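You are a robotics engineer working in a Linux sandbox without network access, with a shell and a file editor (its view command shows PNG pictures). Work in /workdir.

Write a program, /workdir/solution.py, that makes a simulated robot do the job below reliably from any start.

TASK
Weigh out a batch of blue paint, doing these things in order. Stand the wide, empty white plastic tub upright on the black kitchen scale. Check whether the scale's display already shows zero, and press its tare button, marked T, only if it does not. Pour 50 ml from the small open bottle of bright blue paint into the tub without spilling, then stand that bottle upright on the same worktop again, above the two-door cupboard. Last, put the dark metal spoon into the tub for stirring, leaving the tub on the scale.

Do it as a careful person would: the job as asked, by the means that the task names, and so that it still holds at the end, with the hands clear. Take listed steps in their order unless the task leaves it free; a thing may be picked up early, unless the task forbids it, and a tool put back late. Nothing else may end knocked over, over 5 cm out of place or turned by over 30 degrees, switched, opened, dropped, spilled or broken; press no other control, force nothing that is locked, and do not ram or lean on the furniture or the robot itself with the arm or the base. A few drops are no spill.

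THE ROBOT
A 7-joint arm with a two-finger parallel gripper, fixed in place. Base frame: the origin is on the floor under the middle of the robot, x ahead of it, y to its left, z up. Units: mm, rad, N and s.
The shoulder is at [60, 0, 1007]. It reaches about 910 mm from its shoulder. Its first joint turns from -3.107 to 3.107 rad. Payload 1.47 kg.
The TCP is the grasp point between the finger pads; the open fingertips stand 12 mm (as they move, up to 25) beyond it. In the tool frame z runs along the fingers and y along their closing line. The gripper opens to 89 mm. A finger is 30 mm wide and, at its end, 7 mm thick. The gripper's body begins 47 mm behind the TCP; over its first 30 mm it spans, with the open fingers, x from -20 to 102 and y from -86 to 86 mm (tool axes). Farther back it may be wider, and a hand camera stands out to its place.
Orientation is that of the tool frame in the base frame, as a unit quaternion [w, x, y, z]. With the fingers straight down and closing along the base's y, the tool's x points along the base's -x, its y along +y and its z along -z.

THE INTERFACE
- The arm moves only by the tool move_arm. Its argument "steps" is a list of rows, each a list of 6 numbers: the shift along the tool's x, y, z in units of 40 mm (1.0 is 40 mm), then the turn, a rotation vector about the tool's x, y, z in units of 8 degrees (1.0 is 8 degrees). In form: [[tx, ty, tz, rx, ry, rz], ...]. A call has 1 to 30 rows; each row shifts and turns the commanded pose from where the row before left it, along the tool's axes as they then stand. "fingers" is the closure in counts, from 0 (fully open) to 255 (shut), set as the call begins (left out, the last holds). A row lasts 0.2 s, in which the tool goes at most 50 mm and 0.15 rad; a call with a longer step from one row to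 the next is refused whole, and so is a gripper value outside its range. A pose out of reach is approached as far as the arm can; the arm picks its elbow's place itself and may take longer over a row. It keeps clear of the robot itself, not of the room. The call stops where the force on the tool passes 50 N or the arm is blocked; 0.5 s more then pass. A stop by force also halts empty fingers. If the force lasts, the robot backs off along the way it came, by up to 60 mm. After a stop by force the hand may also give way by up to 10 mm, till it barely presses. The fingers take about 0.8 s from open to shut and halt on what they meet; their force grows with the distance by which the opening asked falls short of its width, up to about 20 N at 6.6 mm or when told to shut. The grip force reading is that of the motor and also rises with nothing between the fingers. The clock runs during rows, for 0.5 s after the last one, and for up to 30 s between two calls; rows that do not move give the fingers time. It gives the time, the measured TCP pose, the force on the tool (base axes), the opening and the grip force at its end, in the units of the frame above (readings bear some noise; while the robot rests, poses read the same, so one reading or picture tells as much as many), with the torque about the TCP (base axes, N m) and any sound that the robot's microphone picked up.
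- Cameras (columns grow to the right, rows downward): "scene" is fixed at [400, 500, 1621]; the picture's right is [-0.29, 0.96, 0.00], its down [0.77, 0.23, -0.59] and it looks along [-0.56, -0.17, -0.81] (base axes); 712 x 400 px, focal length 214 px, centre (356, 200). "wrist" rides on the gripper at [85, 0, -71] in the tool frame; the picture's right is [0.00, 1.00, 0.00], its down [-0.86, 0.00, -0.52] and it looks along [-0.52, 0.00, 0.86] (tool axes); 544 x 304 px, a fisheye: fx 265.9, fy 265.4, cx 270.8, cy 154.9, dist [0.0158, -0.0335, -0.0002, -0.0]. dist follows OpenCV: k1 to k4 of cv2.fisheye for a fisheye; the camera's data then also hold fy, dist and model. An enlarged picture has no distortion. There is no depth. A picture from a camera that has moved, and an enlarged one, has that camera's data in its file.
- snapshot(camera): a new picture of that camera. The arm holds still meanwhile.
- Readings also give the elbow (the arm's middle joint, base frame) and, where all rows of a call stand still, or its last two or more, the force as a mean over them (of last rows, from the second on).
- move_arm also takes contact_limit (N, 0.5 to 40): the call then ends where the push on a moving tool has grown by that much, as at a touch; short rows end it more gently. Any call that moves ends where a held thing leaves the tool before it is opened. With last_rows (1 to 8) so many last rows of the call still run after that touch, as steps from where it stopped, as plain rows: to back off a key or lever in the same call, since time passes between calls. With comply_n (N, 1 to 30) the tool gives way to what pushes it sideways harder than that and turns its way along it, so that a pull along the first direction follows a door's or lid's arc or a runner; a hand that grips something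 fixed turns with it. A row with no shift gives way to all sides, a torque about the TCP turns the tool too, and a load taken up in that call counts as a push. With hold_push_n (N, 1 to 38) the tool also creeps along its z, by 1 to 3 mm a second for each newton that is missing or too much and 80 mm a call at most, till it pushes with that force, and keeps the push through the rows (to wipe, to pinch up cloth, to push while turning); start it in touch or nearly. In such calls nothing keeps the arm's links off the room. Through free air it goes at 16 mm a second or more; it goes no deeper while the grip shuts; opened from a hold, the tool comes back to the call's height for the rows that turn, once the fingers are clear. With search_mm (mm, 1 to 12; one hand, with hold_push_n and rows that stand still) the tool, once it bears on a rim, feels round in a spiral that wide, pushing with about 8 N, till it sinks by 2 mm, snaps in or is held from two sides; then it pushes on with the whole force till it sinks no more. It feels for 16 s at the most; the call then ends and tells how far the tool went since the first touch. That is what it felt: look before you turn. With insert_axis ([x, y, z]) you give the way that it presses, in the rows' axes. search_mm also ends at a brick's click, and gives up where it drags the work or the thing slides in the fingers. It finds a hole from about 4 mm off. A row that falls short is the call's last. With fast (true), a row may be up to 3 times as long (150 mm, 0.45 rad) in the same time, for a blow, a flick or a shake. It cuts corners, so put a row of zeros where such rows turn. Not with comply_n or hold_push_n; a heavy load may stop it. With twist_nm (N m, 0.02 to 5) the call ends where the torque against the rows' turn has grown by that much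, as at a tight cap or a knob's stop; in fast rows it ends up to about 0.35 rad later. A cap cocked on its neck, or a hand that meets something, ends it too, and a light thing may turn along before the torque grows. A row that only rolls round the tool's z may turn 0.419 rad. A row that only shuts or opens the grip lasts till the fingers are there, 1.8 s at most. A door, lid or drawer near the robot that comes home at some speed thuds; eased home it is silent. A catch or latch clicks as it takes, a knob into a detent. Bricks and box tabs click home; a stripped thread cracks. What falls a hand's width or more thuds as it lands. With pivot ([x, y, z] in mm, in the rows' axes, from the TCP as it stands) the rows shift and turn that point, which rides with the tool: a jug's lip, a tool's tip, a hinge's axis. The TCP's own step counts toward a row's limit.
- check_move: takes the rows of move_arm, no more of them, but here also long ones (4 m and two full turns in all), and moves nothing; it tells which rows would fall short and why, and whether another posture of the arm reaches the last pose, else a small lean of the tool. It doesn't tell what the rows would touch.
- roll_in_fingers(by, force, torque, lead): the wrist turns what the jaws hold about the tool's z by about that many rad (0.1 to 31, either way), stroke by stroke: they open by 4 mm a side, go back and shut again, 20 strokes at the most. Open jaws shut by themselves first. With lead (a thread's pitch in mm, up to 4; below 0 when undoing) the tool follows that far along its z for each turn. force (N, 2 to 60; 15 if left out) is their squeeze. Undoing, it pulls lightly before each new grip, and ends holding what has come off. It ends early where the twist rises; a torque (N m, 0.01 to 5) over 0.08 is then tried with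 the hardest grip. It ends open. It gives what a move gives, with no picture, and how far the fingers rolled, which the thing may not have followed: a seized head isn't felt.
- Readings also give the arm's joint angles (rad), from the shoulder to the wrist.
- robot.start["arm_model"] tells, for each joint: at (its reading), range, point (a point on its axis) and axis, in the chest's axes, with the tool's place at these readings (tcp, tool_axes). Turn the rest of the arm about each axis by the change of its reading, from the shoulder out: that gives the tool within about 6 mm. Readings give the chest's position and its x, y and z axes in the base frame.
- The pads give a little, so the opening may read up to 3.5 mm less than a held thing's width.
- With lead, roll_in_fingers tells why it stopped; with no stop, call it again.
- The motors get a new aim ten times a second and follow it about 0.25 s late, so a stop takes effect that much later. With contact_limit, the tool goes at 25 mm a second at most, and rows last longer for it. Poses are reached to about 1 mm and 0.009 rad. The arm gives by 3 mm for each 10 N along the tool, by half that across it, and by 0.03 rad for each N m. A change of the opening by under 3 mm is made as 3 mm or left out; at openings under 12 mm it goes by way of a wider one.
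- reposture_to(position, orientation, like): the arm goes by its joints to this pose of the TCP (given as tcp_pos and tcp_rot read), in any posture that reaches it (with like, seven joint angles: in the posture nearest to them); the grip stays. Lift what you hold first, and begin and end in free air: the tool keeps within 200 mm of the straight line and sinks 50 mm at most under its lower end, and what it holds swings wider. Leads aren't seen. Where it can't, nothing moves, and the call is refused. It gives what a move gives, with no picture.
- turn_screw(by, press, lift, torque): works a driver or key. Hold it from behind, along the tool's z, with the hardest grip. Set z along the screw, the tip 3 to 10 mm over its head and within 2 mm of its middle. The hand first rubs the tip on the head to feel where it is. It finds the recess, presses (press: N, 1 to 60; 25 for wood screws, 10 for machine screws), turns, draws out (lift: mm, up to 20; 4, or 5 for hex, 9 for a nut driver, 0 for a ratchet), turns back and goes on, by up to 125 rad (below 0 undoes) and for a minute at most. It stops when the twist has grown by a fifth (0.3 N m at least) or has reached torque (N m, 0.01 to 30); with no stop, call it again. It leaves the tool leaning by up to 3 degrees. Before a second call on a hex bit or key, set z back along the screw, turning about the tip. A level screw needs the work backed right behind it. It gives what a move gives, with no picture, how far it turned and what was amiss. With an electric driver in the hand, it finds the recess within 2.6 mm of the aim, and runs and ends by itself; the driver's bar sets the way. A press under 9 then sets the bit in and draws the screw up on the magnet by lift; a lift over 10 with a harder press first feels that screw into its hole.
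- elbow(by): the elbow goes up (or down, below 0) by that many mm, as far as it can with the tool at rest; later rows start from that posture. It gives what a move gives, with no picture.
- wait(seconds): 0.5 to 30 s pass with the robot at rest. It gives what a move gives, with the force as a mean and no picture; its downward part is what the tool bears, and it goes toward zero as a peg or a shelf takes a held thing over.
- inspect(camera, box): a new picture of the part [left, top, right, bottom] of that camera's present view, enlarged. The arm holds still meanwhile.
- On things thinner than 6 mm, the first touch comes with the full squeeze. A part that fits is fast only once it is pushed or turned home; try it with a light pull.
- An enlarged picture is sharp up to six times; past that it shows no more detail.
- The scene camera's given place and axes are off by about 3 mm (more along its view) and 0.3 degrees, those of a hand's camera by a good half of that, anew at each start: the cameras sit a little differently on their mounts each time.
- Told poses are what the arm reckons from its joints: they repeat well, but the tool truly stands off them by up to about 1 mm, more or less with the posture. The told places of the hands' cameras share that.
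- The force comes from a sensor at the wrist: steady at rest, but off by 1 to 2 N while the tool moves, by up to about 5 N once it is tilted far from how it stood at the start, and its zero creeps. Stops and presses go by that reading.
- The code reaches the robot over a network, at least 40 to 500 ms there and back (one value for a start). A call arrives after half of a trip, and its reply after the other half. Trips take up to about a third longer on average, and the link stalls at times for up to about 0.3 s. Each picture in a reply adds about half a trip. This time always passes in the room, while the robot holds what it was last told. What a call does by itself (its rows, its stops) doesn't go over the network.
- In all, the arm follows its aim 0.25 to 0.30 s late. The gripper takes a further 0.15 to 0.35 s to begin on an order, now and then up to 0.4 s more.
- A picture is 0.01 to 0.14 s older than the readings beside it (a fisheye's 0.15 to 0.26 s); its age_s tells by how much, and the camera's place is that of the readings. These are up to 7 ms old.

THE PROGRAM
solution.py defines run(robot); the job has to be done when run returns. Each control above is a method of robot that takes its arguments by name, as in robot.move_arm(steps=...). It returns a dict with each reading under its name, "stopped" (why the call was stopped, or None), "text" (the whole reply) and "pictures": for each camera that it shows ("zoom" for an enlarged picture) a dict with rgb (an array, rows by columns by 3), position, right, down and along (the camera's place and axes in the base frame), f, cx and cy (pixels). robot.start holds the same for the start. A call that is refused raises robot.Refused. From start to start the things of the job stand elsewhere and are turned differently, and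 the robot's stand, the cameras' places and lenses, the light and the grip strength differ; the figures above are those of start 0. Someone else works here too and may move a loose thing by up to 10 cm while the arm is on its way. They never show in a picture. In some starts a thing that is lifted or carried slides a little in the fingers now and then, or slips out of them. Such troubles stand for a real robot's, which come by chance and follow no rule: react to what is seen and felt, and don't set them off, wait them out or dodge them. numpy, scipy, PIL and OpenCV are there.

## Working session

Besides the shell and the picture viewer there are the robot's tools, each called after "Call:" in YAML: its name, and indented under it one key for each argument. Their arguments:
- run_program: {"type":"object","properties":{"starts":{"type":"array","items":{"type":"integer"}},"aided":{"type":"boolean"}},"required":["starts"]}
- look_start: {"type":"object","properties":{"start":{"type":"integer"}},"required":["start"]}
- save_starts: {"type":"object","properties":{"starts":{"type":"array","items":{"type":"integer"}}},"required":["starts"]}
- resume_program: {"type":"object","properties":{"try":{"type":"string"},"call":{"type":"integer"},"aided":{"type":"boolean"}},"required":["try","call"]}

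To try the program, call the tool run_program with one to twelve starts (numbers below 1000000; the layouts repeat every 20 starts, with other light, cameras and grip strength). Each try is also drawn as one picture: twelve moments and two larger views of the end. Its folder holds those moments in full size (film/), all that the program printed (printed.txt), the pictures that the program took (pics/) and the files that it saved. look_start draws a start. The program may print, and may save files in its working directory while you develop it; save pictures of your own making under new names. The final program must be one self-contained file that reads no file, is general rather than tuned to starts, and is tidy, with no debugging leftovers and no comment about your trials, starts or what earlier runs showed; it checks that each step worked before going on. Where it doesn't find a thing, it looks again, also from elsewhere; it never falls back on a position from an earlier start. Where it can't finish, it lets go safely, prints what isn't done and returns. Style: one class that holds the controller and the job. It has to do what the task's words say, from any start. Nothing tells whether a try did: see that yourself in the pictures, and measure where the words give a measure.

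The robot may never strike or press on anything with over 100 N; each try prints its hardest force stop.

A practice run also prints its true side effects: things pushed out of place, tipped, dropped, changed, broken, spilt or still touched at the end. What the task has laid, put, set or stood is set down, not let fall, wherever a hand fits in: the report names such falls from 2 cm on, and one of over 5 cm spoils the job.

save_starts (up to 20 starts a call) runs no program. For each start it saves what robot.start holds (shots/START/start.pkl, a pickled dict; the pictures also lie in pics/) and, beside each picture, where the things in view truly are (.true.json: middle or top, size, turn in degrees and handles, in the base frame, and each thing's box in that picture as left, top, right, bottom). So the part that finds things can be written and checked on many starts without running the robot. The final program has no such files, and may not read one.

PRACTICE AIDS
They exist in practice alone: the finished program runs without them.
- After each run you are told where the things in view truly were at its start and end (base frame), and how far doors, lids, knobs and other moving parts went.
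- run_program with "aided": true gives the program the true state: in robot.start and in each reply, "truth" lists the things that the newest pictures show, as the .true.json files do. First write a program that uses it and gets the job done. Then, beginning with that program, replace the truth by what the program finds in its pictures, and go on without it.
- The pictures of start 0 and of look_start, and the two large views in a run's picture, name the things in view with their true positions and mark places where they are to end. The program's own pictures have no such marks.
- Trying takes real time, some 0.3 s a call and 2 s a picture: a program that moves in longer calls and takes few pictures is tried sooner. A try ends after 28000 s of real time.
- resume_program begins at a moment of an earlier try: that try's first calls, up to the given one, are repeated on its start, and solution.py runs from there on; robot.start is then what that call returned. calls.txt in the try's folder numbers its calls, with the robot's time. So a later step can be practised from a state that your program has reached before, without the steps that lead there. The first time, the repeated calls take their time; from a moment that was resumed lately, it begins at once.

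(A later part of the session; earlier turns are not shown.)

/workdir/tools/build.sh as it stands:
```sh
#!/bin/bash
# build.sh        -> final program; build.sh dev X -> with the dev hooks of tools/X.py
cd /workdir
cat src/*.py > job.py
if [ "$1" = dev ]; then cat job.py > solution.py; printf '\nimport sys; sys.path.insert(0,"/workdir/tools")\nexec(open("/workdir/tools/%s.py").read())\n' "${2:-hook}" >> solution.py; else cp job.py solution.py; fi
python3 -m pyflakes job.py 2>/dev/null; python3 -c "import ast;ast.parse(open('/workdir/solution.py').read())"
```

```bash
cd /workdir && sed -n 1,290p src/d_job.py
```

```text
    # ------------------------------------------------------------------ picking up and setting down

    def is_as_noted(self, name, place, yaw):
        return np.linalg.norm(self.things[name][0] - place) < 16 and abs(wrap(self.things[name][1] - yaw)) < 8 * DEG

    def stays_put(self, name):
        """Looks at a thing again, and tells whether it is where it was thought.

        A single look may refine the thing's place, but is not trusted to give it a new one.
        """
        noted = self.things[name]
        if self.find(name, [self.look()], noted[0], 120) and self.is_as_noted(name, *noted):
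            return True
        self.things[name] = noted
        return False

    def close_in(self, name, lookout, p, R, halts):
        """Draws up to a grip, and tells whether the thing stayed put meanwhile.

        What is in doubt at a halt is checked from the lookout.
        """
        noted = self.things[name]
        for back in halts:
            self.follow(p - R[:, 2] * back, R, speed=12)
            if not self.stays_put(name):
                self.follow(*lookout, speed=12)
                if not self.stays_put(name):
                    return False
                self.follow(p - R[:, 2] * back, R, speed=12)
            self.things[name] = noted
        return True

    def reach_for(self, name, plan, opening, halts):
        """Brings the open hand up to a thing, and gives the pose to grip it at.

        It looks again from close by and at halts on the way in. Where the thing is not
        seen in its place, the hand rises and it is looked for anew from above.
        plan() gives a ranking and the batches of the poses to look from and to grip at.
        """
        if name not in self.things:
            self.survey([name])
        if abs(self.opening - opening) > 4:
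            self.set_fingers(opening)
        for _ in range(4):
            place, yaw = self.things[name]
            ranking, lookout, grip = plan()
            choice = self.go_to_best(ranking, lookout)
            if self.stays_put(name):
                about = turn(UP, self.things[name][1] - yaw)
                p, R = self.things[name][0] + about @ (grip[0][choice] - place), about @ grip[1][choice]
                if self.close_in(name, self.aim, p, R, halts):
                    return p, R
            self.shift(UP * 60 - self.R[:, 2] * 20, speed=14)
            self.survey([name])
            if self.is_as_noted(name, place, yaw):
                self.shunned.append(self.aim)
        raise RuntimeError(f"the {name} does not stay where it was seen")

    def take(self, name, points, widths, opening, axes=None):
        """Shuts the fingers on a thing, which from then on rides with the tool."""
        self.set_fingers(0)
        place, _ = self.things[name]
        if not widths[0] < self.opening < widths[1]:
            self.set_fingers(opening)
            raise RuntimeError(f"the fingers did not shut on the {name}")
        del self.things[name]
        self.load = {"name": name, "points": (points - self.p) @ self.R, "foot": (place - self.p) @ self.R,
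                     "axes": axes, "widths": widths, "opening": opening, "home": (self.p, self.R)}

    def check_grip(self):
        if not self.load["widths"][0] < self.opening < self.load["widths"][1]:
            raise RuntimeError(f"the {self.load['name']} has slipped in the fingers")

    def holds(self):
        return self.load is not None and self.opening > 1.5

    def set_down(self, p, back):
        """Lowers what is held until it stands, with the tool near a place, lets go and draws back.

        A touch that comes early, as when the thing has slid in the fingers, has to be felt twice.
        """
        self.follow([p[0], p[1], self.p[2]], self.R, speed=5)
        while self.holds():
            height = self.p[2] - p[2]
            if height < 11 or not self.touch(-UP * (height - 8), 4, speed=5):
                if not self.touch(-UP * (self.p[2] - p[2] + 12), 3):
                    raise RuntimeError(f"the {self.load['name']} met nothing to stand on")
            if self.p[2] - p[2] < 6 or height - (self.p[2] - p[2]) < 3:
                break
        load, self.load = self.load, None
        place = self.p + self.R @ load["foot"]
        place[2] += p[2] - self.p[2]
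        self.set_fingers(load["opening"])
        self.shift(-self.R[:, 2] * back, speed=14)
        self.things[load["name"]] = (place, bearing(self.R @ load["axes"][:, 0]) if load["name"] == "spoon" else 0.0)

    def put_back(self):
        """Stands what is held where it was taken from."""
        p, R = self.load["home"]
        self.go(p + UP * 50, R, margin=20, speed=20, spin=0.08)
        self.set_down(p, back=90)

    def set_down_nearer(self, yaws):
        """Sets what is held on a free spot, at one of some yaws from the arm, so that a better grip can be had."""
        azimuth, reach, yaw = combinations(self.azimuth_of(self.p) + np.arange(-40, 41, 8) * DEG, [420, 470, 520], yaws)
        place = self.shoulder + unit(azimuth) * reach[:, None] + UP * (WORKTOP_Z - self.shoulder[2])
        R = turn(UP, azimuth + yaw) @ self.load["axes"].T
        p = place - R @ self.load["foot"]
        cost = 0.2 * np.linalg.norm(p - self.p, axis=1)
        cost[self.on_map(self.clutter["inset"], place) <= 95] = np.inf
        for other, _ in self.things.values():
            cost[np.linalg.norm(place - other, axis=1) < 140] = np.inf
        above = (p + UP * 25, R)
        ranking = self.rank([above, (p, R)], cost, self.moving_points(), ["worktop"], least=25)
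        self.set_down(p[self.go_to_best(ranking, above, speed=18, spin=0.08)], back=80)

    # ------------------------------------------------------------------ the tub

    @staticmethod
    def rim_pinch(place, side, flip):
        """The tool with its fingers astride the tub's leaning wall, on one side of the rim."""
        lean = turn(unit(side + np.pi / 2), 6 * DEG)
        return (place + unit(side) * (TUB_RIM - 3) + UP * (TUB_HEIGHT - 12),
                lean @ tool_axes(side + flip * np.pi / 2, np.pi / 2))

    def plan_tub_grip(self):
        side, flip = combinations(np.arange(0, 360, 15) * DEG, [-1, 1])
        p, R = self.rim_pinch(self.things["tub"][0], side, flip)
        lookout = (p - R[..., 2] * 75, R)
        cost = 15 * np.abs(wrap(side - self.things["scale"][1] + np.pi / 2))
        return self.rank([lookout, (p, R)], cost, self.hand_points(RIM_OPENING), ["tub"]), lookout, (p, R)

    def tub_is_on_pan(self):
        return ("tub" in self.things and "scale" in self.things
                and np.linalg.norm(self.things["tub"][0] - self.things["scale"][0]) < 18)

    def stand_tub_on_scale(self):
        if self.tub_is_on_pan():
            return
        self.follow(*self.reach_for("tub", self.plan_tub_grip, RIM_OPENING, [42]), speed=5, contact_limit=5)
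        place = self.things["tub"][0]
        self.take("tub", self.tub_points(place), (1.5, 14), RIM_OPENING)
        upright, side = self.R, bearing(self.p - place)
        self.shift(UP * (self.things["scale"][0][2] + 24 - place[2]), speed=8)
        self.check_grip()
        for _ in range(4):
            pan, yaw = self.things["scale"]
            off = np.arange(-180, 180, 15) * DEG
            R = turn(UP, yaw - np.pi / 2 + off - side) @ upright
            p = pan - R @ self.load["foot"]
            above = (p + UP * 24, R)
            ranking = self.rank([above, (p, R)], 40 * off ** 2, self.moving_points(), ["scale"])
            choice = self.go_to_best(ranking, above, margin=18, speed=22)
            self.check_grip()
            self.find("scale", [self.look()], pan, 120)
            if np.linalg.norm(self.things["scale"][0] - pan) < 12:
                break
        self.set_down(p[choice], back=75)
        if not (self.find("tub", [self.look()], pan, 60) and self.tub_is_on_pan()):
            raise RuntimeError("the tub is not seen standing on the pan")

    # ------------------------------------------------------------------ the scale

    def face_display(self, aside):
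        """Moves the hand camera over the scale's display, or that far to its right, with the tub in view."""
        heading, pitch, height = combinations(np.arange(-90, 91, 30) * DEG, np.array([33, 45, 60]) * DEG, [290, 330])
        R = tool_axes(self.things["scale"][1] + np.pi / 2 + heading, pitch)
        p = self.on_scale(np.add(DISPLAY_MIDDLE, (aside, -35))) + UP * height[:, None] - R @ self.lens_place
        rim = self.rings(self.things["tub"][0], np.eye(3), [(TUB_RIM, TUB_HEIGHT)])
        cost = 0.3 * height + 20 * np.abs(heading) + 200 * np.mean(self.view_margins(rim, p, R, self.opening) < 8, 1)
        cost[self.display_margin(p, R, self.opening) < 8] = np.inf
        self.go_to_best(self.rank([(p, R)], cost, self.moving_points(), least=20), (p, R))

    def weigh(self):
        """The grams on the display with the tub on the pan, read from one place after another."""
        for aside in (0, 80, -80):
            self.face_display(aside)
            views = [self.look()]
            if all(self.find(name, views, self.things[name][0], 110) for name in ("tub", "scale")):
                if not self.tub_is_on_pan():
                    raise RuntimeError("the tub is not on the pan")
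                grams = self.steady_reading()
                if grams is not None:
                    return grams
        raise RuntimeError("the tub and the display cannot both be made out")

    def steady_reading(self):
        """The grams on the display once they have stopped changing, or None if they cannot be read."""
        readings = [self.reading()]
        while len(readings) < 8 and (len(readings) < 2 or readings[-1] != readings[-2]):
            self.rest(1.0)
            readings.append(self.reading())
        return readings[-1]

    def reading(self):
        view = self.look_closely(self.on_scale(DISPLAY_MIDDLE), 48)
        return None if view is None else self.read_display(view)

    def press_tare(self):
        button = self.on_scale(BUTTON_MIDDLE) + UP * BUTTON_HEIGHT
        away, lean, flip = combinations(np.arange(-60, 61, 20) * DEG, [14 * DEG, 22 * DEG], [-1, 1])
        away = away + bearing(button - self.things["tub"][0])
        R = turn(unit(away + np.pi / 2), lean) @ tool_axes(away + flip * np.pi / 2, np.pi / 2)
        p = button - unit(away) * 5 - R[..., 2] * self.fingertip(0) + UP * 7 * np.sin(lean)[:, None]
        before = (p - R[..., 2] * 90 + UP * 10, R)
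        self.set_fingers(0)
        choice = self.go_to_best(self.rank([before, (p, R)], 40 * lean, self.moving_points(), ["scale"]), before)
        self.find("scale", [self.look()], self.things["scale"][0], 120)
        moved = self.on_scale(BUTTON_MIDDLE) + UP * BUTTON_HEIGHT - button
        if np.linalg.norm(moved) < 12:
            self.follow(p[choice] + moved + UP * 10, R[choice], speed=15)
            self.touch(-UP * 18, 6)
            self.follow([self.p + UP * 12, before[0][choice]], [self.R, R[choice]], speed=15)

    def zero_scale(self):
        if self.weigh() != 0:
            self.press_tare()
            if self.weigh() != 0:
                raise RuntimeError("the display does not show zero")

    # ------------------------------------------------------------------ the paint

    def pour_pose(self, load, way, tilt):
        """The tool with the bottle tilted, its lip over the tub and its side just clear of the rim.

        A way of pouring is the azimuth that the mouth tips toward, by how much that
        is to the left of the hand's own, and an extra height.
        """
        toward, sideways, extra = way
        axes = turn(unit(toward + np.pi / 2), tilt + np.zeros_like(toward)) @ turn(UP, toward - sideways)
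        to_rim, bulge = TUB_RIM - LIP_SHORT, BOTTLE_BODY - BOTTLE_MOUTH
        sine, cosine = np.maximum(np.sin(tilt), 1e-3), np.maximum(np.cos(tilt), 0)
        below = np.minimum((to_rim * cosine + bulge) / sine, BOTTLE_HEIGHT * cosine + bulge * sine + 8)
        lip = (self.things["tub"][0] - unit(toward) * LIP_SHORT
               + UP * np.asarray(TUB_HEIGHT + 15 + below + extra)[..., None])
        foot = lip - apply(axes, UP * BOTTLE_HEIGHT + unit(sideways) * BOTTLE_MOUTH)
        R = axes @ load["axes"].T
        return foot - R @ load["foot"], R

    def plan_pour(self, load, start=None):
        """Ranks the ways of pouring in which the hand camera sees the display and the hand stays dry: ranking, ways."""
        ways = combinations(np.arange(0, 360, 12) * DEG, np.arange(-75, 76, 15) * DEG, [0, 20])
        toward, sideways, extra = ways
        poses = [self.pour_pose(load, ways, tilt * DEG) for tilt in (0, 20, 40, 58, 74, 90)]
        margin = np.min([self.display_margin(p, R, 2 * BOTTLE_BODY, [load["points"]]) for p, R in poses[3:]], 0)
        p, R = poses[-1]
        lip = p + apply(R, load["foot"] + (UP * BOTTLE_HEIGHT + unit(sideways) * BOTTLE_MOUTH) @ load["axes"].T)
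        stream = np.stack([lip + unit(toward) * ahead - UP * down for ahead, down in ((4, 4), (8, 20), (10, 40))], 1)
        dry = self.hand_gaps(p, R, 2 * BOTTLE_BODY, stream) > 16
        cost = np.where((margin > 0) & dry, 600 / (margin.clip(0, 30) + 6) + extra + 15 * np.abs(sideways), np.inf)
        points = np.concatenate([self.hand_points(2 * BOTTLE_BODY), load["points"]])
        return self.rank(poses, cost, points, start=start, least=9), ways

    def plan_bottle_grip(self):
        """Ranks grips from the side, the camera underneath, those first that allow a good pour."""
        place = self.things["bottle"][0]
        heading, kind = combinations(np.arange(-110, 111, 10) * DEG, range(len(BOTTLE_GRIPS)))
        pitch, height, short = np.array(BOTTLE_GRIPS)[kind].T
        awkward, heading = 6 * heading ** 2 + 12 * kind ** 2, heading + self.azimuth_of(place)
        R = tool_axes(heading, pitch, np.pi)
        p = place + UP * height[:, None] - unit(heading) * short[:, None]
        lookout = (p - R[..., 2] * 90 + UP * 20, R)
        grips = self.rank([lookout, (p - R[..., 2] * 45, R), (p, R), (p + UP * 40, R)], awkward,
                          self.hand_points(BOTTLE_OPENING), ["bottle", "worktop"])
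        pours, ranking = {}, []
        standing = self.things.pop("bottle")
        for cost, choice, first, last in grips:
            alike = (kind[choice], last[6] > 0)
            if alike not in pours:
                load = {"foot": (place - p[choice]) @ R[choice], "axes": R[choice].T @ turn(UP, heading[choice]),
                        "points": (self.bottle_points(place) - p[choice]) @ R[choice]}
                pours[alike] = self.plan_pour(load, (p[choice] + UP * 40, R[choice], last))[0]
            ranking.append((cost + (pours[alike][0][0] if pours[alike] else 1000), choice, first, last))
        self.things["bottle"] = standing
        return sorted(ranking, key=lambda entry: entry[0]), lookout, (p, R)

    def take_bottle(self):
        self.go_to_station(self.azimuth_of(self.things["bottle"][0] if "bottle" in self.things else self.p))
        grip = self.reach_for("bottle", self.plan_bottle_grip, BOTTLE_OPENING, [58, 28])
        self.follow(*grip, speed=5, contact_limit=5)
        axes = self.R.T @ turn(UP, bearing(self.R[:, 2]))
        self.take("bottle", self.bottle_points(self.things["bottle"][0]), (43, 54), BOTTLE_OPENING, axes)
        self.shift(UP * 35, speed=8)
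        self.check_grip()

    def tilt_path(self, tilt):
        steps = np.linspace(self.tilt, tilt, int(abs(tilt - self.tilt) / (5 * DEG)) + 2)[1:]
        return [np.array(part) for part in zip(*(self.pour_pose(self.load, self.way, step) for step in steps))]
```

```bash
cd /workdir && sed -n 290,530p src/d_job.py; cat tools/force.py
```

```text
    def tilt_to(self, tilt, spin=0.07):
        """Tilts the bottle over the tub, about its lip."""
        path = self.tilt_path(tilt)
        self.tilt = max(self.tilt, tilt)
        self.follow(*path, speed=15, spin=spin)
        self.tilt = tilt

    def bring_bottle_to_tub(self):
        """Holds the bottle over the tub at the first tilt, in a way that lets the camera read the display."""
        for _ in range(4):
            ranking, ways = self.plan_pour(self.load)
            choice = self.go_to_best(ranking, self.pour_pose(self.load, ways, 0.0), speed=20, spin=0.08)
            self.way = [option[choice] for option in ways]
            self.check_grip()
            if self.feasible(*self.tilt_path(LAST_TILT - 6 * DEG)):
                self.tilt_to(FIRST_TILT)
                if self.steady_reading() is not None:
                    return
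                self.tilt_to(0.0)
            self.shunned.append(self.aim)
        raise RuntimeError("the display cannot be read with the bottle over the tub")

    def interrupt_pour(self):
        """Tilts the bottle back, and gives the grams in the tub once the stream has stopped."""
        for tilt in (self.tilt - 15 * DEG, FIRST_TILT, self.tilt - 9 * DEG):
            self.tilt_to(tilt, spin=0.1)
            self.rest(2.0)
            grams = self.steady_reading()
            if grams is not None:
                return grams
        raise RuntimeError("the display cannot be read with the bottle over the tub")

    def pour(self):
        """Tilts the bottle on, ever more slowly, until the tub holds the batch.

        While paint runs the display may show too much, so only readings with the bottle
        tilted back count, and a leap of the display in a slow top-up is not taken for paint.
        """
        tilt = FIRST_TILT + 6 * DEG
        while self.paint < BATCH_G - 1.5:
            poured = shown = self.paint
            leap = 2.5 if self.paint > BATCH_G - 2 * STREAM_G else BATCH_G
            while poured < BATCH_G - 1:
                if tilt > LAST_TILT:
                    raise RuntimeError("no more paint comes from the bottle")
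                self.tilt_to(tilt)
                self.check_grip()
                before, shown = shown, self.reading()
                if shown is None:
                    tilt += np.clip((BATCH_G - poured) / 40, 0.3, 1.2) * DEG
                    break
                poured = np.clip(poured + np.clip(shown - before, 0, leap), shown - STREAM_G, shown)
                if shown - before < max(1, (BATCH_G - poured) / 7):
                    tilt += np.clip((BATCH_G - poured) / 20, 0.4, 2.2) * DEG
            self.paint = self.interrupt_pour()
        self.tilt_to(0.0)
        self.rest(1.5)

    def bottle_stands(self):
        """Looks at the bottle from close by, and if need be from above."""
        if self.stays_put("bottle"):
            return True
        place, views = self.things["bottle"][0], []
        for side in (-1, 0, 1):
            self.go_to_station(self.azimuth_of(place) + side * SURVEY_STEP)
            views.append(self.look())
        return self.find("bottle", views, place, 120)

    def pour_batch(self):
        """Pours, stands the bottle back and checks the weight from a better view; tops up if it is short."""
        for _ in range(4):
            self.paint = self.weigh()
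            if self.paint >= BATCH_G - 4:
                return
            self.take_bottle()
            if not self.plan_pour(self.load)[0]:
                self.set_down_nearer(np.array([-30, 0, 30]) * DEG)
                self.take_bottle()
            self.bring_bottle_to_tub()
            self.pour()
            self.put_back()
            if not self.bottle_stands():
                print("The bottle was set down, but is not seen standing.")
            self.go_to_station(self.azimuth_of(self.things["tub"][0]))
        raise RuntimeError("the scale does not come up to the batch's weight")

    # ------------------------------------------------------------------ the spoon

    def plan_spoon_release(self, load, start=None):
        """Ranks ways to stand the spoon steeply in the tub, bowl first: ranking, poses at the bottom."""
        tub = self.things["tub"][0]
        handle, slope = combinations(np.arange(0, 360, 15) * DEG, [58 * DEG, 66 * DEG])
        R = turn(UP, handle) @ turn([0, -1, 0], slope) @ load["axes"].T
        p = tub - unit(handle) * 26 + UP * 5 - R @ (load["foot"] + load["axes"] @ SPOON_TIP)
        wall = self.rings(tub, np.eye(3), [(TUB_RIM, TUB_HEIGHT - down) for down in (0, 20, 40)], 48)
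        gap = self.hand_gaps(p, R, SPOON_RELEASE, wall)
        cost = np.where(gap > 10, 600 / gap.clip(1, 25), np.inf)
        poses = [(p + UP * SPOON_HOVER, R), (p, R)]
        return self.rank(poses, cost, self.hand_points(SPOON_RELEASE), ["tub"], start), (p, R)

    def plan_spoon_grip(self):
        """Ranks pinches of the handle, those first that allow a release in the tub.

        Near its neck the handle stands highest, and comes deepest between the pads.
        A pinch askew, which turns the spoon as it shuts, reaches farther.
        """
        place, yaw = self.things["spoon"]
        pinch, lean, skew = combinations([18, 28, 38, 48], np.array([-40, -25, -12, 0, 12, 20, 28, 32, 40, 50]) * DEG,
                                         np.array([0, -40, 40]) * DEG)
        R = tool_axes(yaw + skew + np.pi, np.pi / 2 - lean, np.where(lean < 30 * DEG, np.pi, 0))
        corner = R[..., 2] * self.fingertip(SPOON_OPENING) - R[..., 0] * np.copysign(15, R[:, 2:, 0] - 1e-6)
        p = place + unit(yaw) * pinch[:, None] - corner
        lookout = (place - R[..., 2] * 125 - R[..., 0] * 12, R)
        cost = 3 * pinch + 200 * np.maximum(-lean, 0) + 2000 * np.abs(skew)
        cost[(skew != 0) & (np.abs(lean) < 22 * DEG)] = np.inf
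        poses = [lookout, (p - R[..., 2] * 40, R), (p, R)]
        grips = self.rank(poses, cost, self.hand_points(SPOON_OPENING), ["worktop"])
        ranking = []
        for cost, choice, first, last in grips[:24]:
            load = {"foot": (place - p[choice]) @ R[choice], "axes": R[choice].T @ turn(UP, yaw)}
            releases = not skew[choice] and self.plan_spoon_release(load, (p[choice] + UP * 40, R[choice], last))[0]
            ranking.append((cost + (releases[0][0] if releases else 1000), choice, first, last))
        return sorted(ranking, key=lambda entry: entry[0]), lookout, (p, R)

    def take_spoon(self):
        self.go_to_station(self.azimuth_of(self.things["spoon"][0] if "spoon" in self.things else self.p))
        p, R = self.reach_for("spoon", self.plan_spoon_grip, SPOON_OPENING, [40])
        self.follow(p + UP * 10, R, speed=10)
        if not self.touch(-UP * 18, 2.5):
            raise RuntimeError("the fingers did not meet the worktop beside the spoon")
        place, yaw = self.things["spoon"]
        skew, pinch = wrap(2 * (bearing(R[:, 1]) - yaw) + np.pi) / 2, p + R[:, 2] * self.fingertip(0)
        place, axes = pinch + turn(UP, skew) @ (place - pinch), turn(UP, yaw + skew)
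        self.things["spoon"] = (place, yaw + skew)
        outline = self.box_points([[(-SPOON_HALF, -20, 0), (-15, 20, 12)], [(-15, 0, 4), (SPOON_HALF, 0, 4)]])
        self.take("spoon", outline @ axes.T + place, (1.5, 18), SPOON_OPENING, self.R.T @ axes)
        self.shift(UP * 20, speed=8)
        self.check_grip()

    def let_spoon_hang(self):
        """Raises the spoon by its handle, so that the handle's wide end wedges in the fingers."""
        slope = np.array([80, 60, 40, 20, 0]) * DEG
        axes, tip = self.load["axes"], self.load["foot"] + self.load["axes"] @ SPOON_TIP
        R = self.R @ axes @ turn([0, -1, 0], slope) @ axes.T
        p = self.p + self.R @ tip + UP * 5 + self.R @ axes[:, 0] * 70 * np.sin(slope)[:, None] - R @ tip
        ranking = [entry for entry in self.rank([(p, R)], -150 * slope, self.moving_points(), ["worktop"])
                   if self.plan_spoon_release(self.load, (p[entry[1]], R[entry[1]], entry[3]))[0]]
        self.go_to_best(ranking, (p, R), margin=12, speed=18)

    def stand_spoon_in_tub(self):
        """Lowers the spoon until it touches the tub's bottom, and lets it lean on the wall."""
        ranking, (p, R) = self.plan_spoon_release(self.load)
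        choice = self.go_to_best(ranking, (p + UP * SPOON_HOVER, R), speed=24)
        self.check_grip()
        self.follow(p[choice] + UP * 45, R[choice], speed=10, contact_limit=3)
        self.touch(-UP * 52, 2)
        self.load = None
        self.set_fingers(SPOON_RELEASE)
        self.shift(UP * 130, speed=12)
        self.go_to_station(self.azimuth_of(self.p))

    def spoon_is_in_tub(self):
        return self.weigh() > self.paint + SPOON_G / 2

    def add_spoon(self):
        if "spoon" not in self.things and self.spoon_is_in_tub():
            return
        self.take_spoon()
        if np.linalg.norm((self.p - self.shoulder)[:2]) > EASY_REACH or not self.plan_spoon_release(self.load)[0]:
            self.set_down_nearer(np.array([-120, -75, 75, 120]) * DEG)
            self.take_spoon()
        self.let_spoon_hang()
        self.stand_spoon_in_tub()
        if not self.spoon_is_in_tub():
            raise RuntimeError("the scale does not show the spoon's weight")

    # ------------------------------------------------------------------ the whole job

    def withdraw(self):
        """Puts down what the hand holds, and brings it clear of everything."""
        self.rest()
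        if self.holds():
            if self.tilt:
                self.tilt_to(0.0)
            self.put_back()
        else:
            load, self.load, self.tilt = self.load, None, 0.0
            if load:
                self.set_fingers(load["opening"])
            if self.p[2] < WORKTOP_Z + 200:
                self.shift(UP * 15 - self.R[:, 2] * 60, speed=14)
        self.go_to_station(self.azimuth_of(self.p))

    def attempt(self, action):
        """Does something, and tells whether that went well."""
        try:
            action()
            return True
        except Exception as trouble:
            print("Trouble:", trouble)
            return False

    def start_afresh(self):
        """After a trouble: clears the hand, looks round again and sees that the tub is on the scale."""
        if self.aim is not None:
            self.shunned.append(self.aim)
        self.withdraw()
        self.survey(["tub", "scale"])
        self.stand_tub_on_scale()

    def run(self):
        steps = [("stand the tub on the scale", self.stand_tub_on_scale),
                 ("bring the scale's display to zero", self.zero_scale),
                 ("pour the paint and stand the bottle back", self.pour_batch),
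                 ("put the spoon into the tub", self.add_spoon)]
        self.attempt(lambda: self.survey(["tub", "bottle", "scale", "spoon"]))
        in_order, troubles = "tub" in self.things and "scale" in self.things, 0
        while steps and troubles < MOST_TROUBLES:
            in_order = (in_order or self.attempt(self.start_afresh)) and self.attempt(steps[0][1])
            if in_order:
                steps.pop(0)
            else:
                troubles += 1
        if not (self.attempt(self.withdraw) or self.attempt(self.withdraw)):
            print("Not done: bring the hand clear")
        for what, _ in steps:
            print("Not done:", what)
        if not steps:
            print(f"Done: the tub holds {self.paint} g of paint ({self.paint / PAINT_G_PER_ML:.0f} ml) and the spoon.")


def run(robot):
    PaintJob(robot).run()
exec(open('/workdir/tools/spy.py').read())
def run(robot):
    global BOTTLE_GRIPS
    tolog(); j=PaintJob(Spy(robot)); spy_on(j)
    L={1:(52,388),2:(319,354),3:(299,114),4:(148,284),5:(351,273),6:(392,254),7:(368,-135),9:(-60,387),13:(98,380),15:(303,103)}
    n=min(L,key=lambda k:np.linalg.norm(j.p[:2]-L[k])); print('SCENARIO',n)
    if n in(1,2): BOTTLE_GRIPS=BOTTLE_GRIPS[n+1:n+2]
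    if n==3:
        pp=j.plan_pour; once=[]
        def plan_pour(load,start=None):
            if start is None and not once: once.append(1); return [],None
            return pp(load,start)
        j.plan_pour=plan_pour
    if n==5:
        ps=j.plan_spoon_grip; once=[]
        def plan():
            r,l,g=ps()
            if not once:
                once.append(1); y=j.things['spoon'][1]; r2=[e for e in r if abs(np.cos(bearing(g[1][e[1]][:,1])-y))>0.3]; print('SKEW',len(r),len(r2))
                if not r2:
                    rk=j.rank
                    def rank(poses,cost,*a,**k):
                        if len(cost)==120: cost=np.where(cost>1000,cost,np.inf)
                        return rk(poses,cost,*a,**k)
                    j.rank=rank; r2,l,g=ps(); j.rank=rk
                r=r2
            return r,l,g
        j.plan_spoon_grip=plan
    if n in(6,7,15):
        fo=j.follow; once=[]; what={6:'tub',7:'spoon',15:'bottle'}[n]
        def follow(P,A,**k):
            hit=not once and j.load and j.load['name']==what and (k.get('speed') in(22,24) if n!=15 else k.get('speed')==8)
            if not hit: return fo(P,A,**k)
            once.append(1)
            if n==15: fo(j.p+UP*15,j.R,**k)
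            else: m=max(2,int(len(P)*(0.5 if n==6 else 0.25))); fo(P[:m],A[:m],**k)
            print('DROP',what,j.p); j.set_fingers(j.opening+(14 if n==15 else 25))
            if n!=15: j.set_fingers(0)
            else: j.load['foot']=j.load['foot']; j.opening=0
            raise RuntimeError('the arm was stopped: dropped')
        j.follow=follow
        if n==15:
            w=j.withdraw; o=[]
            def withdraw():
                if not o: o.append(1); j.holds=lambda:False; w(); del j.holds
                else: w()
            j.withdraw=withdraw
    if n==13:
        sp=j.stays_put; cnt={}
        def stays_put(name):
            cnt[name]=cnt.get(name,0)+1; r=sp(name)
            if cnt[name] in(1,3): print('FAKE DOUBT',name); return False
            return r
        j.stays_put=stays_put
    j.run(); print('END t',j.robot.t,_time.strftime('%H:%M:%S'))
```

```bash
cd /workdir && cat tools/data.py; cat tools/spy.py | head -80; ls runs | tail -40; ls /tmp/*.py
```

```text
from off import *
N={'tub':'rinse tub','scale':'kitchen scale pan','bottle':'cyan paint bottle','spoon':'old spoon'}
def truth_of(run):
    n=int(run.split('start')[-1])%20+20
    T=json.load(open((glob.glob(f'runs/009_start{n}')+glob.glob(f'runs/010_start{n}'))[0]+'/truth.json'))
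    for t in json.load(open(f'shots/{n%20}/pics/000_scene.true.json'))['things']: T.setdefault(t['name'],t)
    return T
def files(run): return sorted(glob.glob(run+'/pics/*_wrist.png'))[1:]
def meta(f): return json.load(open(f[:-4]+'.json'))
def first_sweep(run):
    j=mk(run); V=[]; seen=set()
    for f in files(run):
        d=meta(f)
        if d['position'][2]<1330: break
        a=round(j.azimuth_of(np.array(d['position']))/DEG)
        if a in seen: break
        r0=np.hypot(*(np.array(d['position'])-j.shoulder)[:2]); seen.add(a); V.append((a,view(j,f)))
    return j,[v for a,v in sorted(V,key=lambda x:x[0])],truth_of(run)
SW=[r for r in sorted(glob.glob('runs/011_*')+glob.glob('runs/012_*')+glob.glob('runs/014_*')+glob.glob('runs/017_*')) if r not in('runs/011_start32',)]
class Offline:
    class Refused(Exception): pass
    def check_move(s,steps): return {'text':''}
def state(pat,k=0):
    f=sorted(glob.glob(pat),key=lambda f:int(f[:-4].split('_')[-1]))[k]; j=PaintJob(Fake(int(f.split('start')[1].split('/')[0]))); j.__dict__.update(pickle.load(open(f,'rb'))[0]); j.robot=Offline(); return j
def draw(j,paths=()):
    c=j.clutter; im=np.full(c['inset'].shape+(3,),60,np.uint8); im[c['inset']>0]=170
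    for top,g in c['gaps']: im[g<=0]=(0,0,255) if top>100 else (0,200,0)
    px=lambda p: tuple(int(x) for x in (np.array(p)[:2]-c['corner'])/c['pitch'])
    for k,(p,y) in j.things.items():
        if k=='scale': cv2.polylines(im,[np.array([px(j.on_scale(a)) for a in((-85,-128),(85,-128),(85,92),(-85,92))])],True,(0,0,0),1)
        elif k=='spoon': cv2.line(im,px(p-unit(y)*77),px(p+unit(y)*77),(0,90,160),2); cv2.circle(im,px(p-unit(y)*47),9,(0,90,160),-1)
        else: cv2.circle(im,px(p),31 if k=='tub' else 12,(255,255,255) if k=='tub' else (255,100,0),1)
    for q in j.moving_points()@j.R.T+j.p: cv2.circle(im,px(q),0,(255,0,255),-1)
    for P in paths: cv2.polylines(im,[np.array([px(a) for a in P])],False,(0,255,255),1)
    cv2.circle(im,px(j.shoulder),5,(255,255,0),-1)
    return im,px
from dev import tolog, truth, json
import pickle, traceback, time as _time
np.set_printoptions(precision=2,suppress=True,linewidth=200)
NAMES={'tub':'rinse tub','scale':'kitchen scale pan','bottle':'cyan paint bottle','spoon':'old spoon'}
TRUE={}
class Spy:
    def __init__(s,r): s._r=r; s.start=r.start; s.Refused=r.Refused; s.n=0; s.t=0
    def __getattr__(s,k):
        f=getattr(s._r,k)
        def g(**kw):
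            try: o=f(**kw)
            except s.Refused as e: print('  #%d'%s.n,k,'REFUSED',str(e)[:150]); raise
            s.n+=1; s.t=o.get('time',s.t)
            TRUE.update(truth(o))
            if k=='move_arm' or k=='reposture_to':
                print('  #%d t%.1f'%(s.n,o['time']),len(kw['steps']) if k=='move_arm' else 'RP',{a:b for a,b in kw.items() if a in('fingers','contact_limit')} or '',o['tcp_pos'],'op',o['opening'],'F',o['force'],'T',o['torque'],'q',np.round(o['joint angles'],1),o['stopped'] and ('STOP '+o['stopped'][:90]) or '',o.get('heard') or '')
            elif o.get('heard') or o.get('stopped'): print('  #%d'%s.n,k,o.get('heard'),o.get('stopped'))
            if k=='check_move' and 'would fall short' in o['text']: print('  CHECK',o['text'][:200])
            return o
        return g
def spy_on(j):
    sc=[]
    for n in NAMES:
        def w(*a,_f=getattr(j,'find_'+n),**k):
            r=_f(*a,**k); sc.append(r[0]); return r
        setattr(j,'find_'+n,w)
    f=j.find
    def find(name,*a):
        del sc[:]; r=f(name,*a); tt=TRUE.get(NAMES[name]); e=''
        if r and tt:
            p,y=j.things[name]; e='err %s'%(p[:2]-np.array(tt.get('centre',tt.get('top')))[:2]).round(1)+(' yaw %.1f'%(wrap(y-tt['yaw']*DEG)/DEG) if name in('scale','spoon') else '')+(' tilt %s'%tt['tilt'] if tt.get('tilt') else '')
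        print('FIND',name,len(a[0]),np.round(sc,2),r and j.things[name][0].round(1),e)
        return r
    j.find=find
    rd=j.reading
    def reading():
        r=rd(); print('READ #%d t%.1f tilt %.1f -> %s'%(j.robot.n,j.robot.t,j.tilt/DEG,r)); return r
    j.reading=reading
    def attempt(action):
        try: action(); return True
        except Exception as e:
            print('TROUBLE',repr(e),[f.name for f in traceback.extract_tb(e.__traceback__)][1:]); 
            if not isinstance(e,(RuntimeError,j.robot.Refused)): traceback.print_exc(file=sys.stdout)
            return False
    j.attempt=attempt
    for m in ('survey','stand_tub_on_scale','weigh','press_tare','take_bottle','bring_bottle_to_tub','put_back','take_spoon','stand_spoon_in_tub','let_spoon_hang','set_down_nearer','reach_for','withdraw','pour','interrupt_pour','bottle_stands'):
        def w(*a,_f=getattr(j,m),_m=m,**k):
            print('==',_m,a[:1] or '','call',j.robot.n,'t',j.robot.t,_time.strftime('%H:%M:%S'))
            if _m in('take_bottle','take_spoon','bring_bottle_to_tub','put_back','stand_spoon_in_tub','stand_tub_on_scale'): dump(j,'%s_%d'%(_m,j.robot.n))
            r=_f(*a,**k)
            if r is not None and _m!='reach_for': print('== ->',_m,r)
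            return r
        setattr(j,m,w)
def dump(j,name):
    pickle.dump(({k:v for k,v in j.__dict__.items() if k!='robot' and not callable(v)},j.robot.n),open(name+'.pkl','wb'))
def restore(robot,path):
    j=PaintJob.__new__(PaintJob); d,n=pickle.load(open(path,'rb')); j.__dict__.update(d); j.robot=Spy(robot); j.robot.n=n; spy_on(j); j.rest(); return j
019_start21
019_start22
019_start23
019_start25
019_start32
019_start38
020_start20
020_start24
020_start27
020_start29
020_start30
020_start31
020_start32
020_start33
020_start34
020_start36
020_start37
020_start39
021_start100
021_start101
021_start102
021_start103
021_start104
021_start105
021_start106
021_start107
021_start109
021_start110
021_start111
021_start112
022_start104
022_start109
022_start21
022_start22
022_start23
022_start25
022_start26
022_start27
022_start33
022_start35
/tmp/t1.py
/tmp/t10.py
/tmp/t11.py
/tmp/t12.py
/tmp/t13.py
/tmp/t14.py
/tmp/t2.py
/tmp/t3.py
/tmp/t4.py
/tmp/t5.py
/tmp/t6.py
/tmp/t7.py
/tmp/t8.py
/tmp/t8b.py
/tmp/t9.py
/tmp/u1.py
/tmp/u2.py
/tmp/u3.py
/tmp/u4.py
/tmp/u5.py
/tmp/u6.py
/tmp/u7.py
```

```bash
cd /workdir && tools/build.sh dev force && tail -3 solution.py
```

```text
import sys; sys.path.insert(0,"/workdir/tools")
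exec(open("/workdir/tools/force.py").read())
```

```bash
cd /workdir && grep -h "FIND tub 1 " runs/020_*/*.txt runs/022_*/*.txt runs/019_*/*.txt 2>/dev/null | head -5; ls runs/022_start21 | head -20; cat tools/off.py; for r in runs/019_* runs/020_* runs/022_*; do echo -n "$r: "; grep -h "FIND tub" $r/*.txt $r/*.log 2>/dev/null | awk '{gsub(/[\[\]]/," "); a=$4>$5?$4:$5; printf "%s(%s) ", a,$3}'; echo; done
```

```text
FIND tub 1 [0.62 0.34] [296.4 346.1 870. ] err [0.4 0.1]
FIND tub 1 [0.57 0.39] [296.4 346.1 870. ] err [0.4 0.1]
FIND tub 1 [0.49 0.65] [211.4 616.7 888. ] err [ 1.4 -1.3]
FIND tub 1 [0.48 0.73] [207.4 616.7 888. ] err [-2.6 -1.3]
FIND tub 1 [0.48 0.72] [208.4 619.7 888. ] err [-1.6  1.7]
bring_bottle_to_tub_105.pkl
calls.txt
film
film.png
log.txt
pics
printed.txt
put_back_195.pkl
solution.py
stand_spoon_in_tub_231.pkl
stand_tub_on_scale_37.pkl
take_bottle_88.pkl
take_spoon_214.pkl
import sys,glob,pickle,json,time,os
sys.path.insert(0,'/workdir'); sys.path.insert(0,'/workdir/tools')
import numpy as np, cv2
from dev import load
import job
from job import *
np.set_printoptions(precision=2,suppress=True,linewidth=200)
class Fake:
    class Refused(Exception): pass
    def __init__(s,n): s.start=pickle.load(open(f'/workdir/shots/{n%20}/start.pkl','rb'))
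def mk(run):
    n=int(run.rstrip('/').split('start')[-1]); r=Fake(n)
    return PaintJob(r)
def view(j,f,opening=89):
    d=load(f[:-4] if f.endswith('.png') else f); d.pop('bgr')
    if d.get('model')=='fisheye':
        A=np.array([d[k] for k in('right','down','along')]).T; B=np.array([j.lens_axes[k] for k in('right','down','along')]).T
        j.R=Rotation.from_matrix(A@B.T).as_matrix(); j.p=d['position']-j.R@j.lens_place
    j.opening=opening
    return j.prepare(d)
def sweep(run):
    j=mk(run); V=[view(j,f) for f in sorted(glob.glob(run+'/pics/*_wrist.png'))[1:]]
    return j,V,json.load(open(run+'/truth.json'))
def pos(t): return np.array(t.get('centre',t.get('top')))
def show(name,ims,cols):
    ims=[np.clip(i,0,255).astype(np.uint8) for i in ims]; ims=[cv2.cvtColor(i,cv2.COLOR_GRAY2BGR) if i.ndim==2 else i for i in ims]
    h=max(i.shape[0] for i in ims); w=max(i.shape[1] for i in ims); rows=(len(ims)+cols-1)//cols
    S=np.zeros((rows*h,cols*w,3),np.uint8)
    for k,i in enumerate(ims): S[k//cols*h:k//cols*h+i.shape[0],k%cols*w:k%cols*w+i.shape[1]]=i
    cv2.imwrite('/workdir/view/'+name+'.png',S)
runs/019_start21: 0.59(5) 0.62(8) 0.63(12) 0.46(1) 0.42(1) 0.42(1) 0.49(1) 0.52(1) 0.57(1) 0.53(1) 0.6(1) 
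runs/019_start22: 0.68(5) 0.67(8) 0.71(1) 0.65(1) 0.61(1) 0.64(1) 0.73(1) 0.73(1) 0.71(1) 0.77(1) 0.72(1) 
runs/019_start23: 0.59(4) 0.63(8) 0.64(10) 0.69(1) 0.68(1) 0.71(1) 0.74(1) 0.73(1) 0.73(1) 0.77(1) 0.72(1) 
runs/019_start25: 0.7(5) 0.65(11) 0.65(12) 0.69(1) 0.68(1) 0.72(1) 0.76(1) 0.75(1) 0.76(1) 0.78(1) 0.68(7) 0.73(1) 
runs/019_start32: 0.32(5) 0.7(11) 0.69(15) 0.71(1) 0.7(1) 0.73(1) 0.67(1) 0.75(1) 0.76(1) 0.66(12) 0.72(1) 0.66(12) 0.75(1) 0.65(12) 0.69(1) 0.66(12) 0.77(1) 0.66(12) 0.76(1) 0.65(12) 0.75(1) 0.66(12) 0.75(1) 
runs/019_start38: 0.7(5) 0.67(9) 0.66(1) 0.64(1) 0.72(1) 0.78(1) 0.78(1) 0.78(1) 0.79(1) 0.74(1) 
runs/020_start20: 0.56(5) 0.68(10) 0.62(1) 0.57(1) 0.65(1) 0.73(1) 0.72(1) 0.73(1) 0.78(1) 0.72(1) 
runs/020_start24: 0.71(5) 0.68(9) 0.68(1) 0.66(1) 0.7(1) 0.5(1) 0.75(1) 0.75(1) 0.79(1) 0.73(1) 
runs/020_start27: 0.5(5) 0.66(10) 0.64(1) 0.52(1) 0.68(1) 0.72(1) 0.77(1) 0.77(1) 0.79(1) 0.73(1) 
runs/020_start29: 0.65(5) 0.66(8) 0.67(11) 0.75(1) 0.69(1) 0.69(1) 0.77(1) 0.77(1) 0.78(1) 0.79(1) 0.73(1) 
runs/020_start30: 0.61(5) 0.62(9) 0.68(1) 0.65(1) 0.69(1) 0.68(1) 0.76(1) 0.67(1) 0.74(1) 0.71(1) 
runs/020_start31: 0.61(5) 0.59(10) 0.66(1) 0.64(1) 0.68(1) 0.69(1) 0.67(1) 0.67(1) 0.74(1) 0.7(1) 
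runs/020_start32: 0.32(5) 0.69(11) 0.69(15) 0.68(1) 0.69(1) 0.7(1) 0.67(1) 0.76(1) 0.75(1) 0.8(1) 0.74(1) 
runs/020_start33: 0.59(5) 0.59(8) 0.6(1) 0.52(1) 0.62(1) 0.69(1) 0.67(1) 0.67(1) 0.74(1) 0.69(1) 
runs/020_start34: 0.69(5) 0.64(8) 0.71(1) 0.71(1) 0.74(1) 0.75(1) 0.76(1) 0.75(1) 0.78(1) 0.74(1) 
runs/020_start36: 0.69(5) 0.69(10) 0.54(1) 0.51(1) 0.6(1) 0.67(1) 0.69(1) 0.69(1) 0.74(1) 0.72(1) 
runs/020_start37: 0.66(5) 0.65(10) 0.68(1) 0.68(1) 0.7(1) 0.75(1) 0.75(1) 0.75(1) 0.78(1) 0.73(1) 
runs/020_start39: 0.67(5) 0.64(9) 0.63(11) 0.71(1) 0.72(1) 0.72(1) 0.75(1) 0.75(1) 0.75(1) 0.8(1) 0.74(1) 
runs/022_start104: 0.69(5) 0.69(9) 0.71(1) 0.7(9) 0.67(1) 0.67(1) 0.7(1) 0.73(1) 0.78(1) 0.77(1) 0.68(9) 0.77(1) 0.8(1) 0.74(1) 
runs/022_start109: 0.68(5) 0.68(9) 0.65(1) 0.62(1) 0.21(9) 0.19(14) 0.22(9) 0.23(14) 0.2(9) 0.18(14) 0.2(9) 0.19(14) 0.22(9) 0.24(14) 0.2(9) 0.18(14) 0.21(9) 0.19(14) 
runs/022_start21: 0.59(5) 0.63(8) 0.64(12) 0.47(1) 0.43(1) 0.41(1) 0.47(1) 0.5(1) 0.56(1) 0.58(1) 0.6(1) 
runs/022_start22: 0.67(5) 0.68(8) 0.64(1) 0.72(1) 0.69(1) 0.68(8) 0.67(1) 0.64(1) 0.69(8) 0.61(1) 0.59(1) 0.66(1) 0.73(1) 0.72(1) 0.72(1) 0.77(1) 0.72(1) 
runs/022_start23: 0.59(4) 0.63(8) 0.64(10) 0.69(1) 0.66(1) 0.7(1) 0.73(1) 0.73(1) 0.73(1) 0.77(1) 0.74(1) 
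runs/022_start25: 0.69(5) 0.65(11) 0.64(12) 0.69(1) 0.69(1) 0.72(1) 0.77(1) 0.76(1) 0.74(1) 0.78(1) 0.72(1) 
runs/022_start26: 0.69(5) 0.65(10) 0.72(1) 0.67(1) 0.2(10) 0.21(14) 0.35(10) 0.3(14) 0.23(10) 0.2(15) 0.21(10) 0.21(14) 0.32(10) 0.41(14) 0.36(1) 0.34(1) 0.34(1) 0.3(10) 0.25(14) 0.22(10) 0.2(15) 0.21(10) 0.2(14) 
runs/022_start27: 0.51(5) 0.67(10) 0.72(1) 0.58(10) 0.59(1) 0.55(1) 0.68(1) 0.73(1) 0.77(1) 0.77(1) 0.79(1) 0.69(10) 0.79(1) 0.74(1) 
runs/022_start33: 0.59(5) 0.59(8) 0.61(1) 0.52(1) 0.63(1) 0.69(1) 0.66(1) 0.67(1) 0.74(1) 0.69(1) 
runs/022_start35: 0.69(5) 0.67(9) 0.71(1) 0.67(1) 0.74(1) 0.75(1) 0.74(1) 0.74(1) 0.8(1) 0.73(1) 
```

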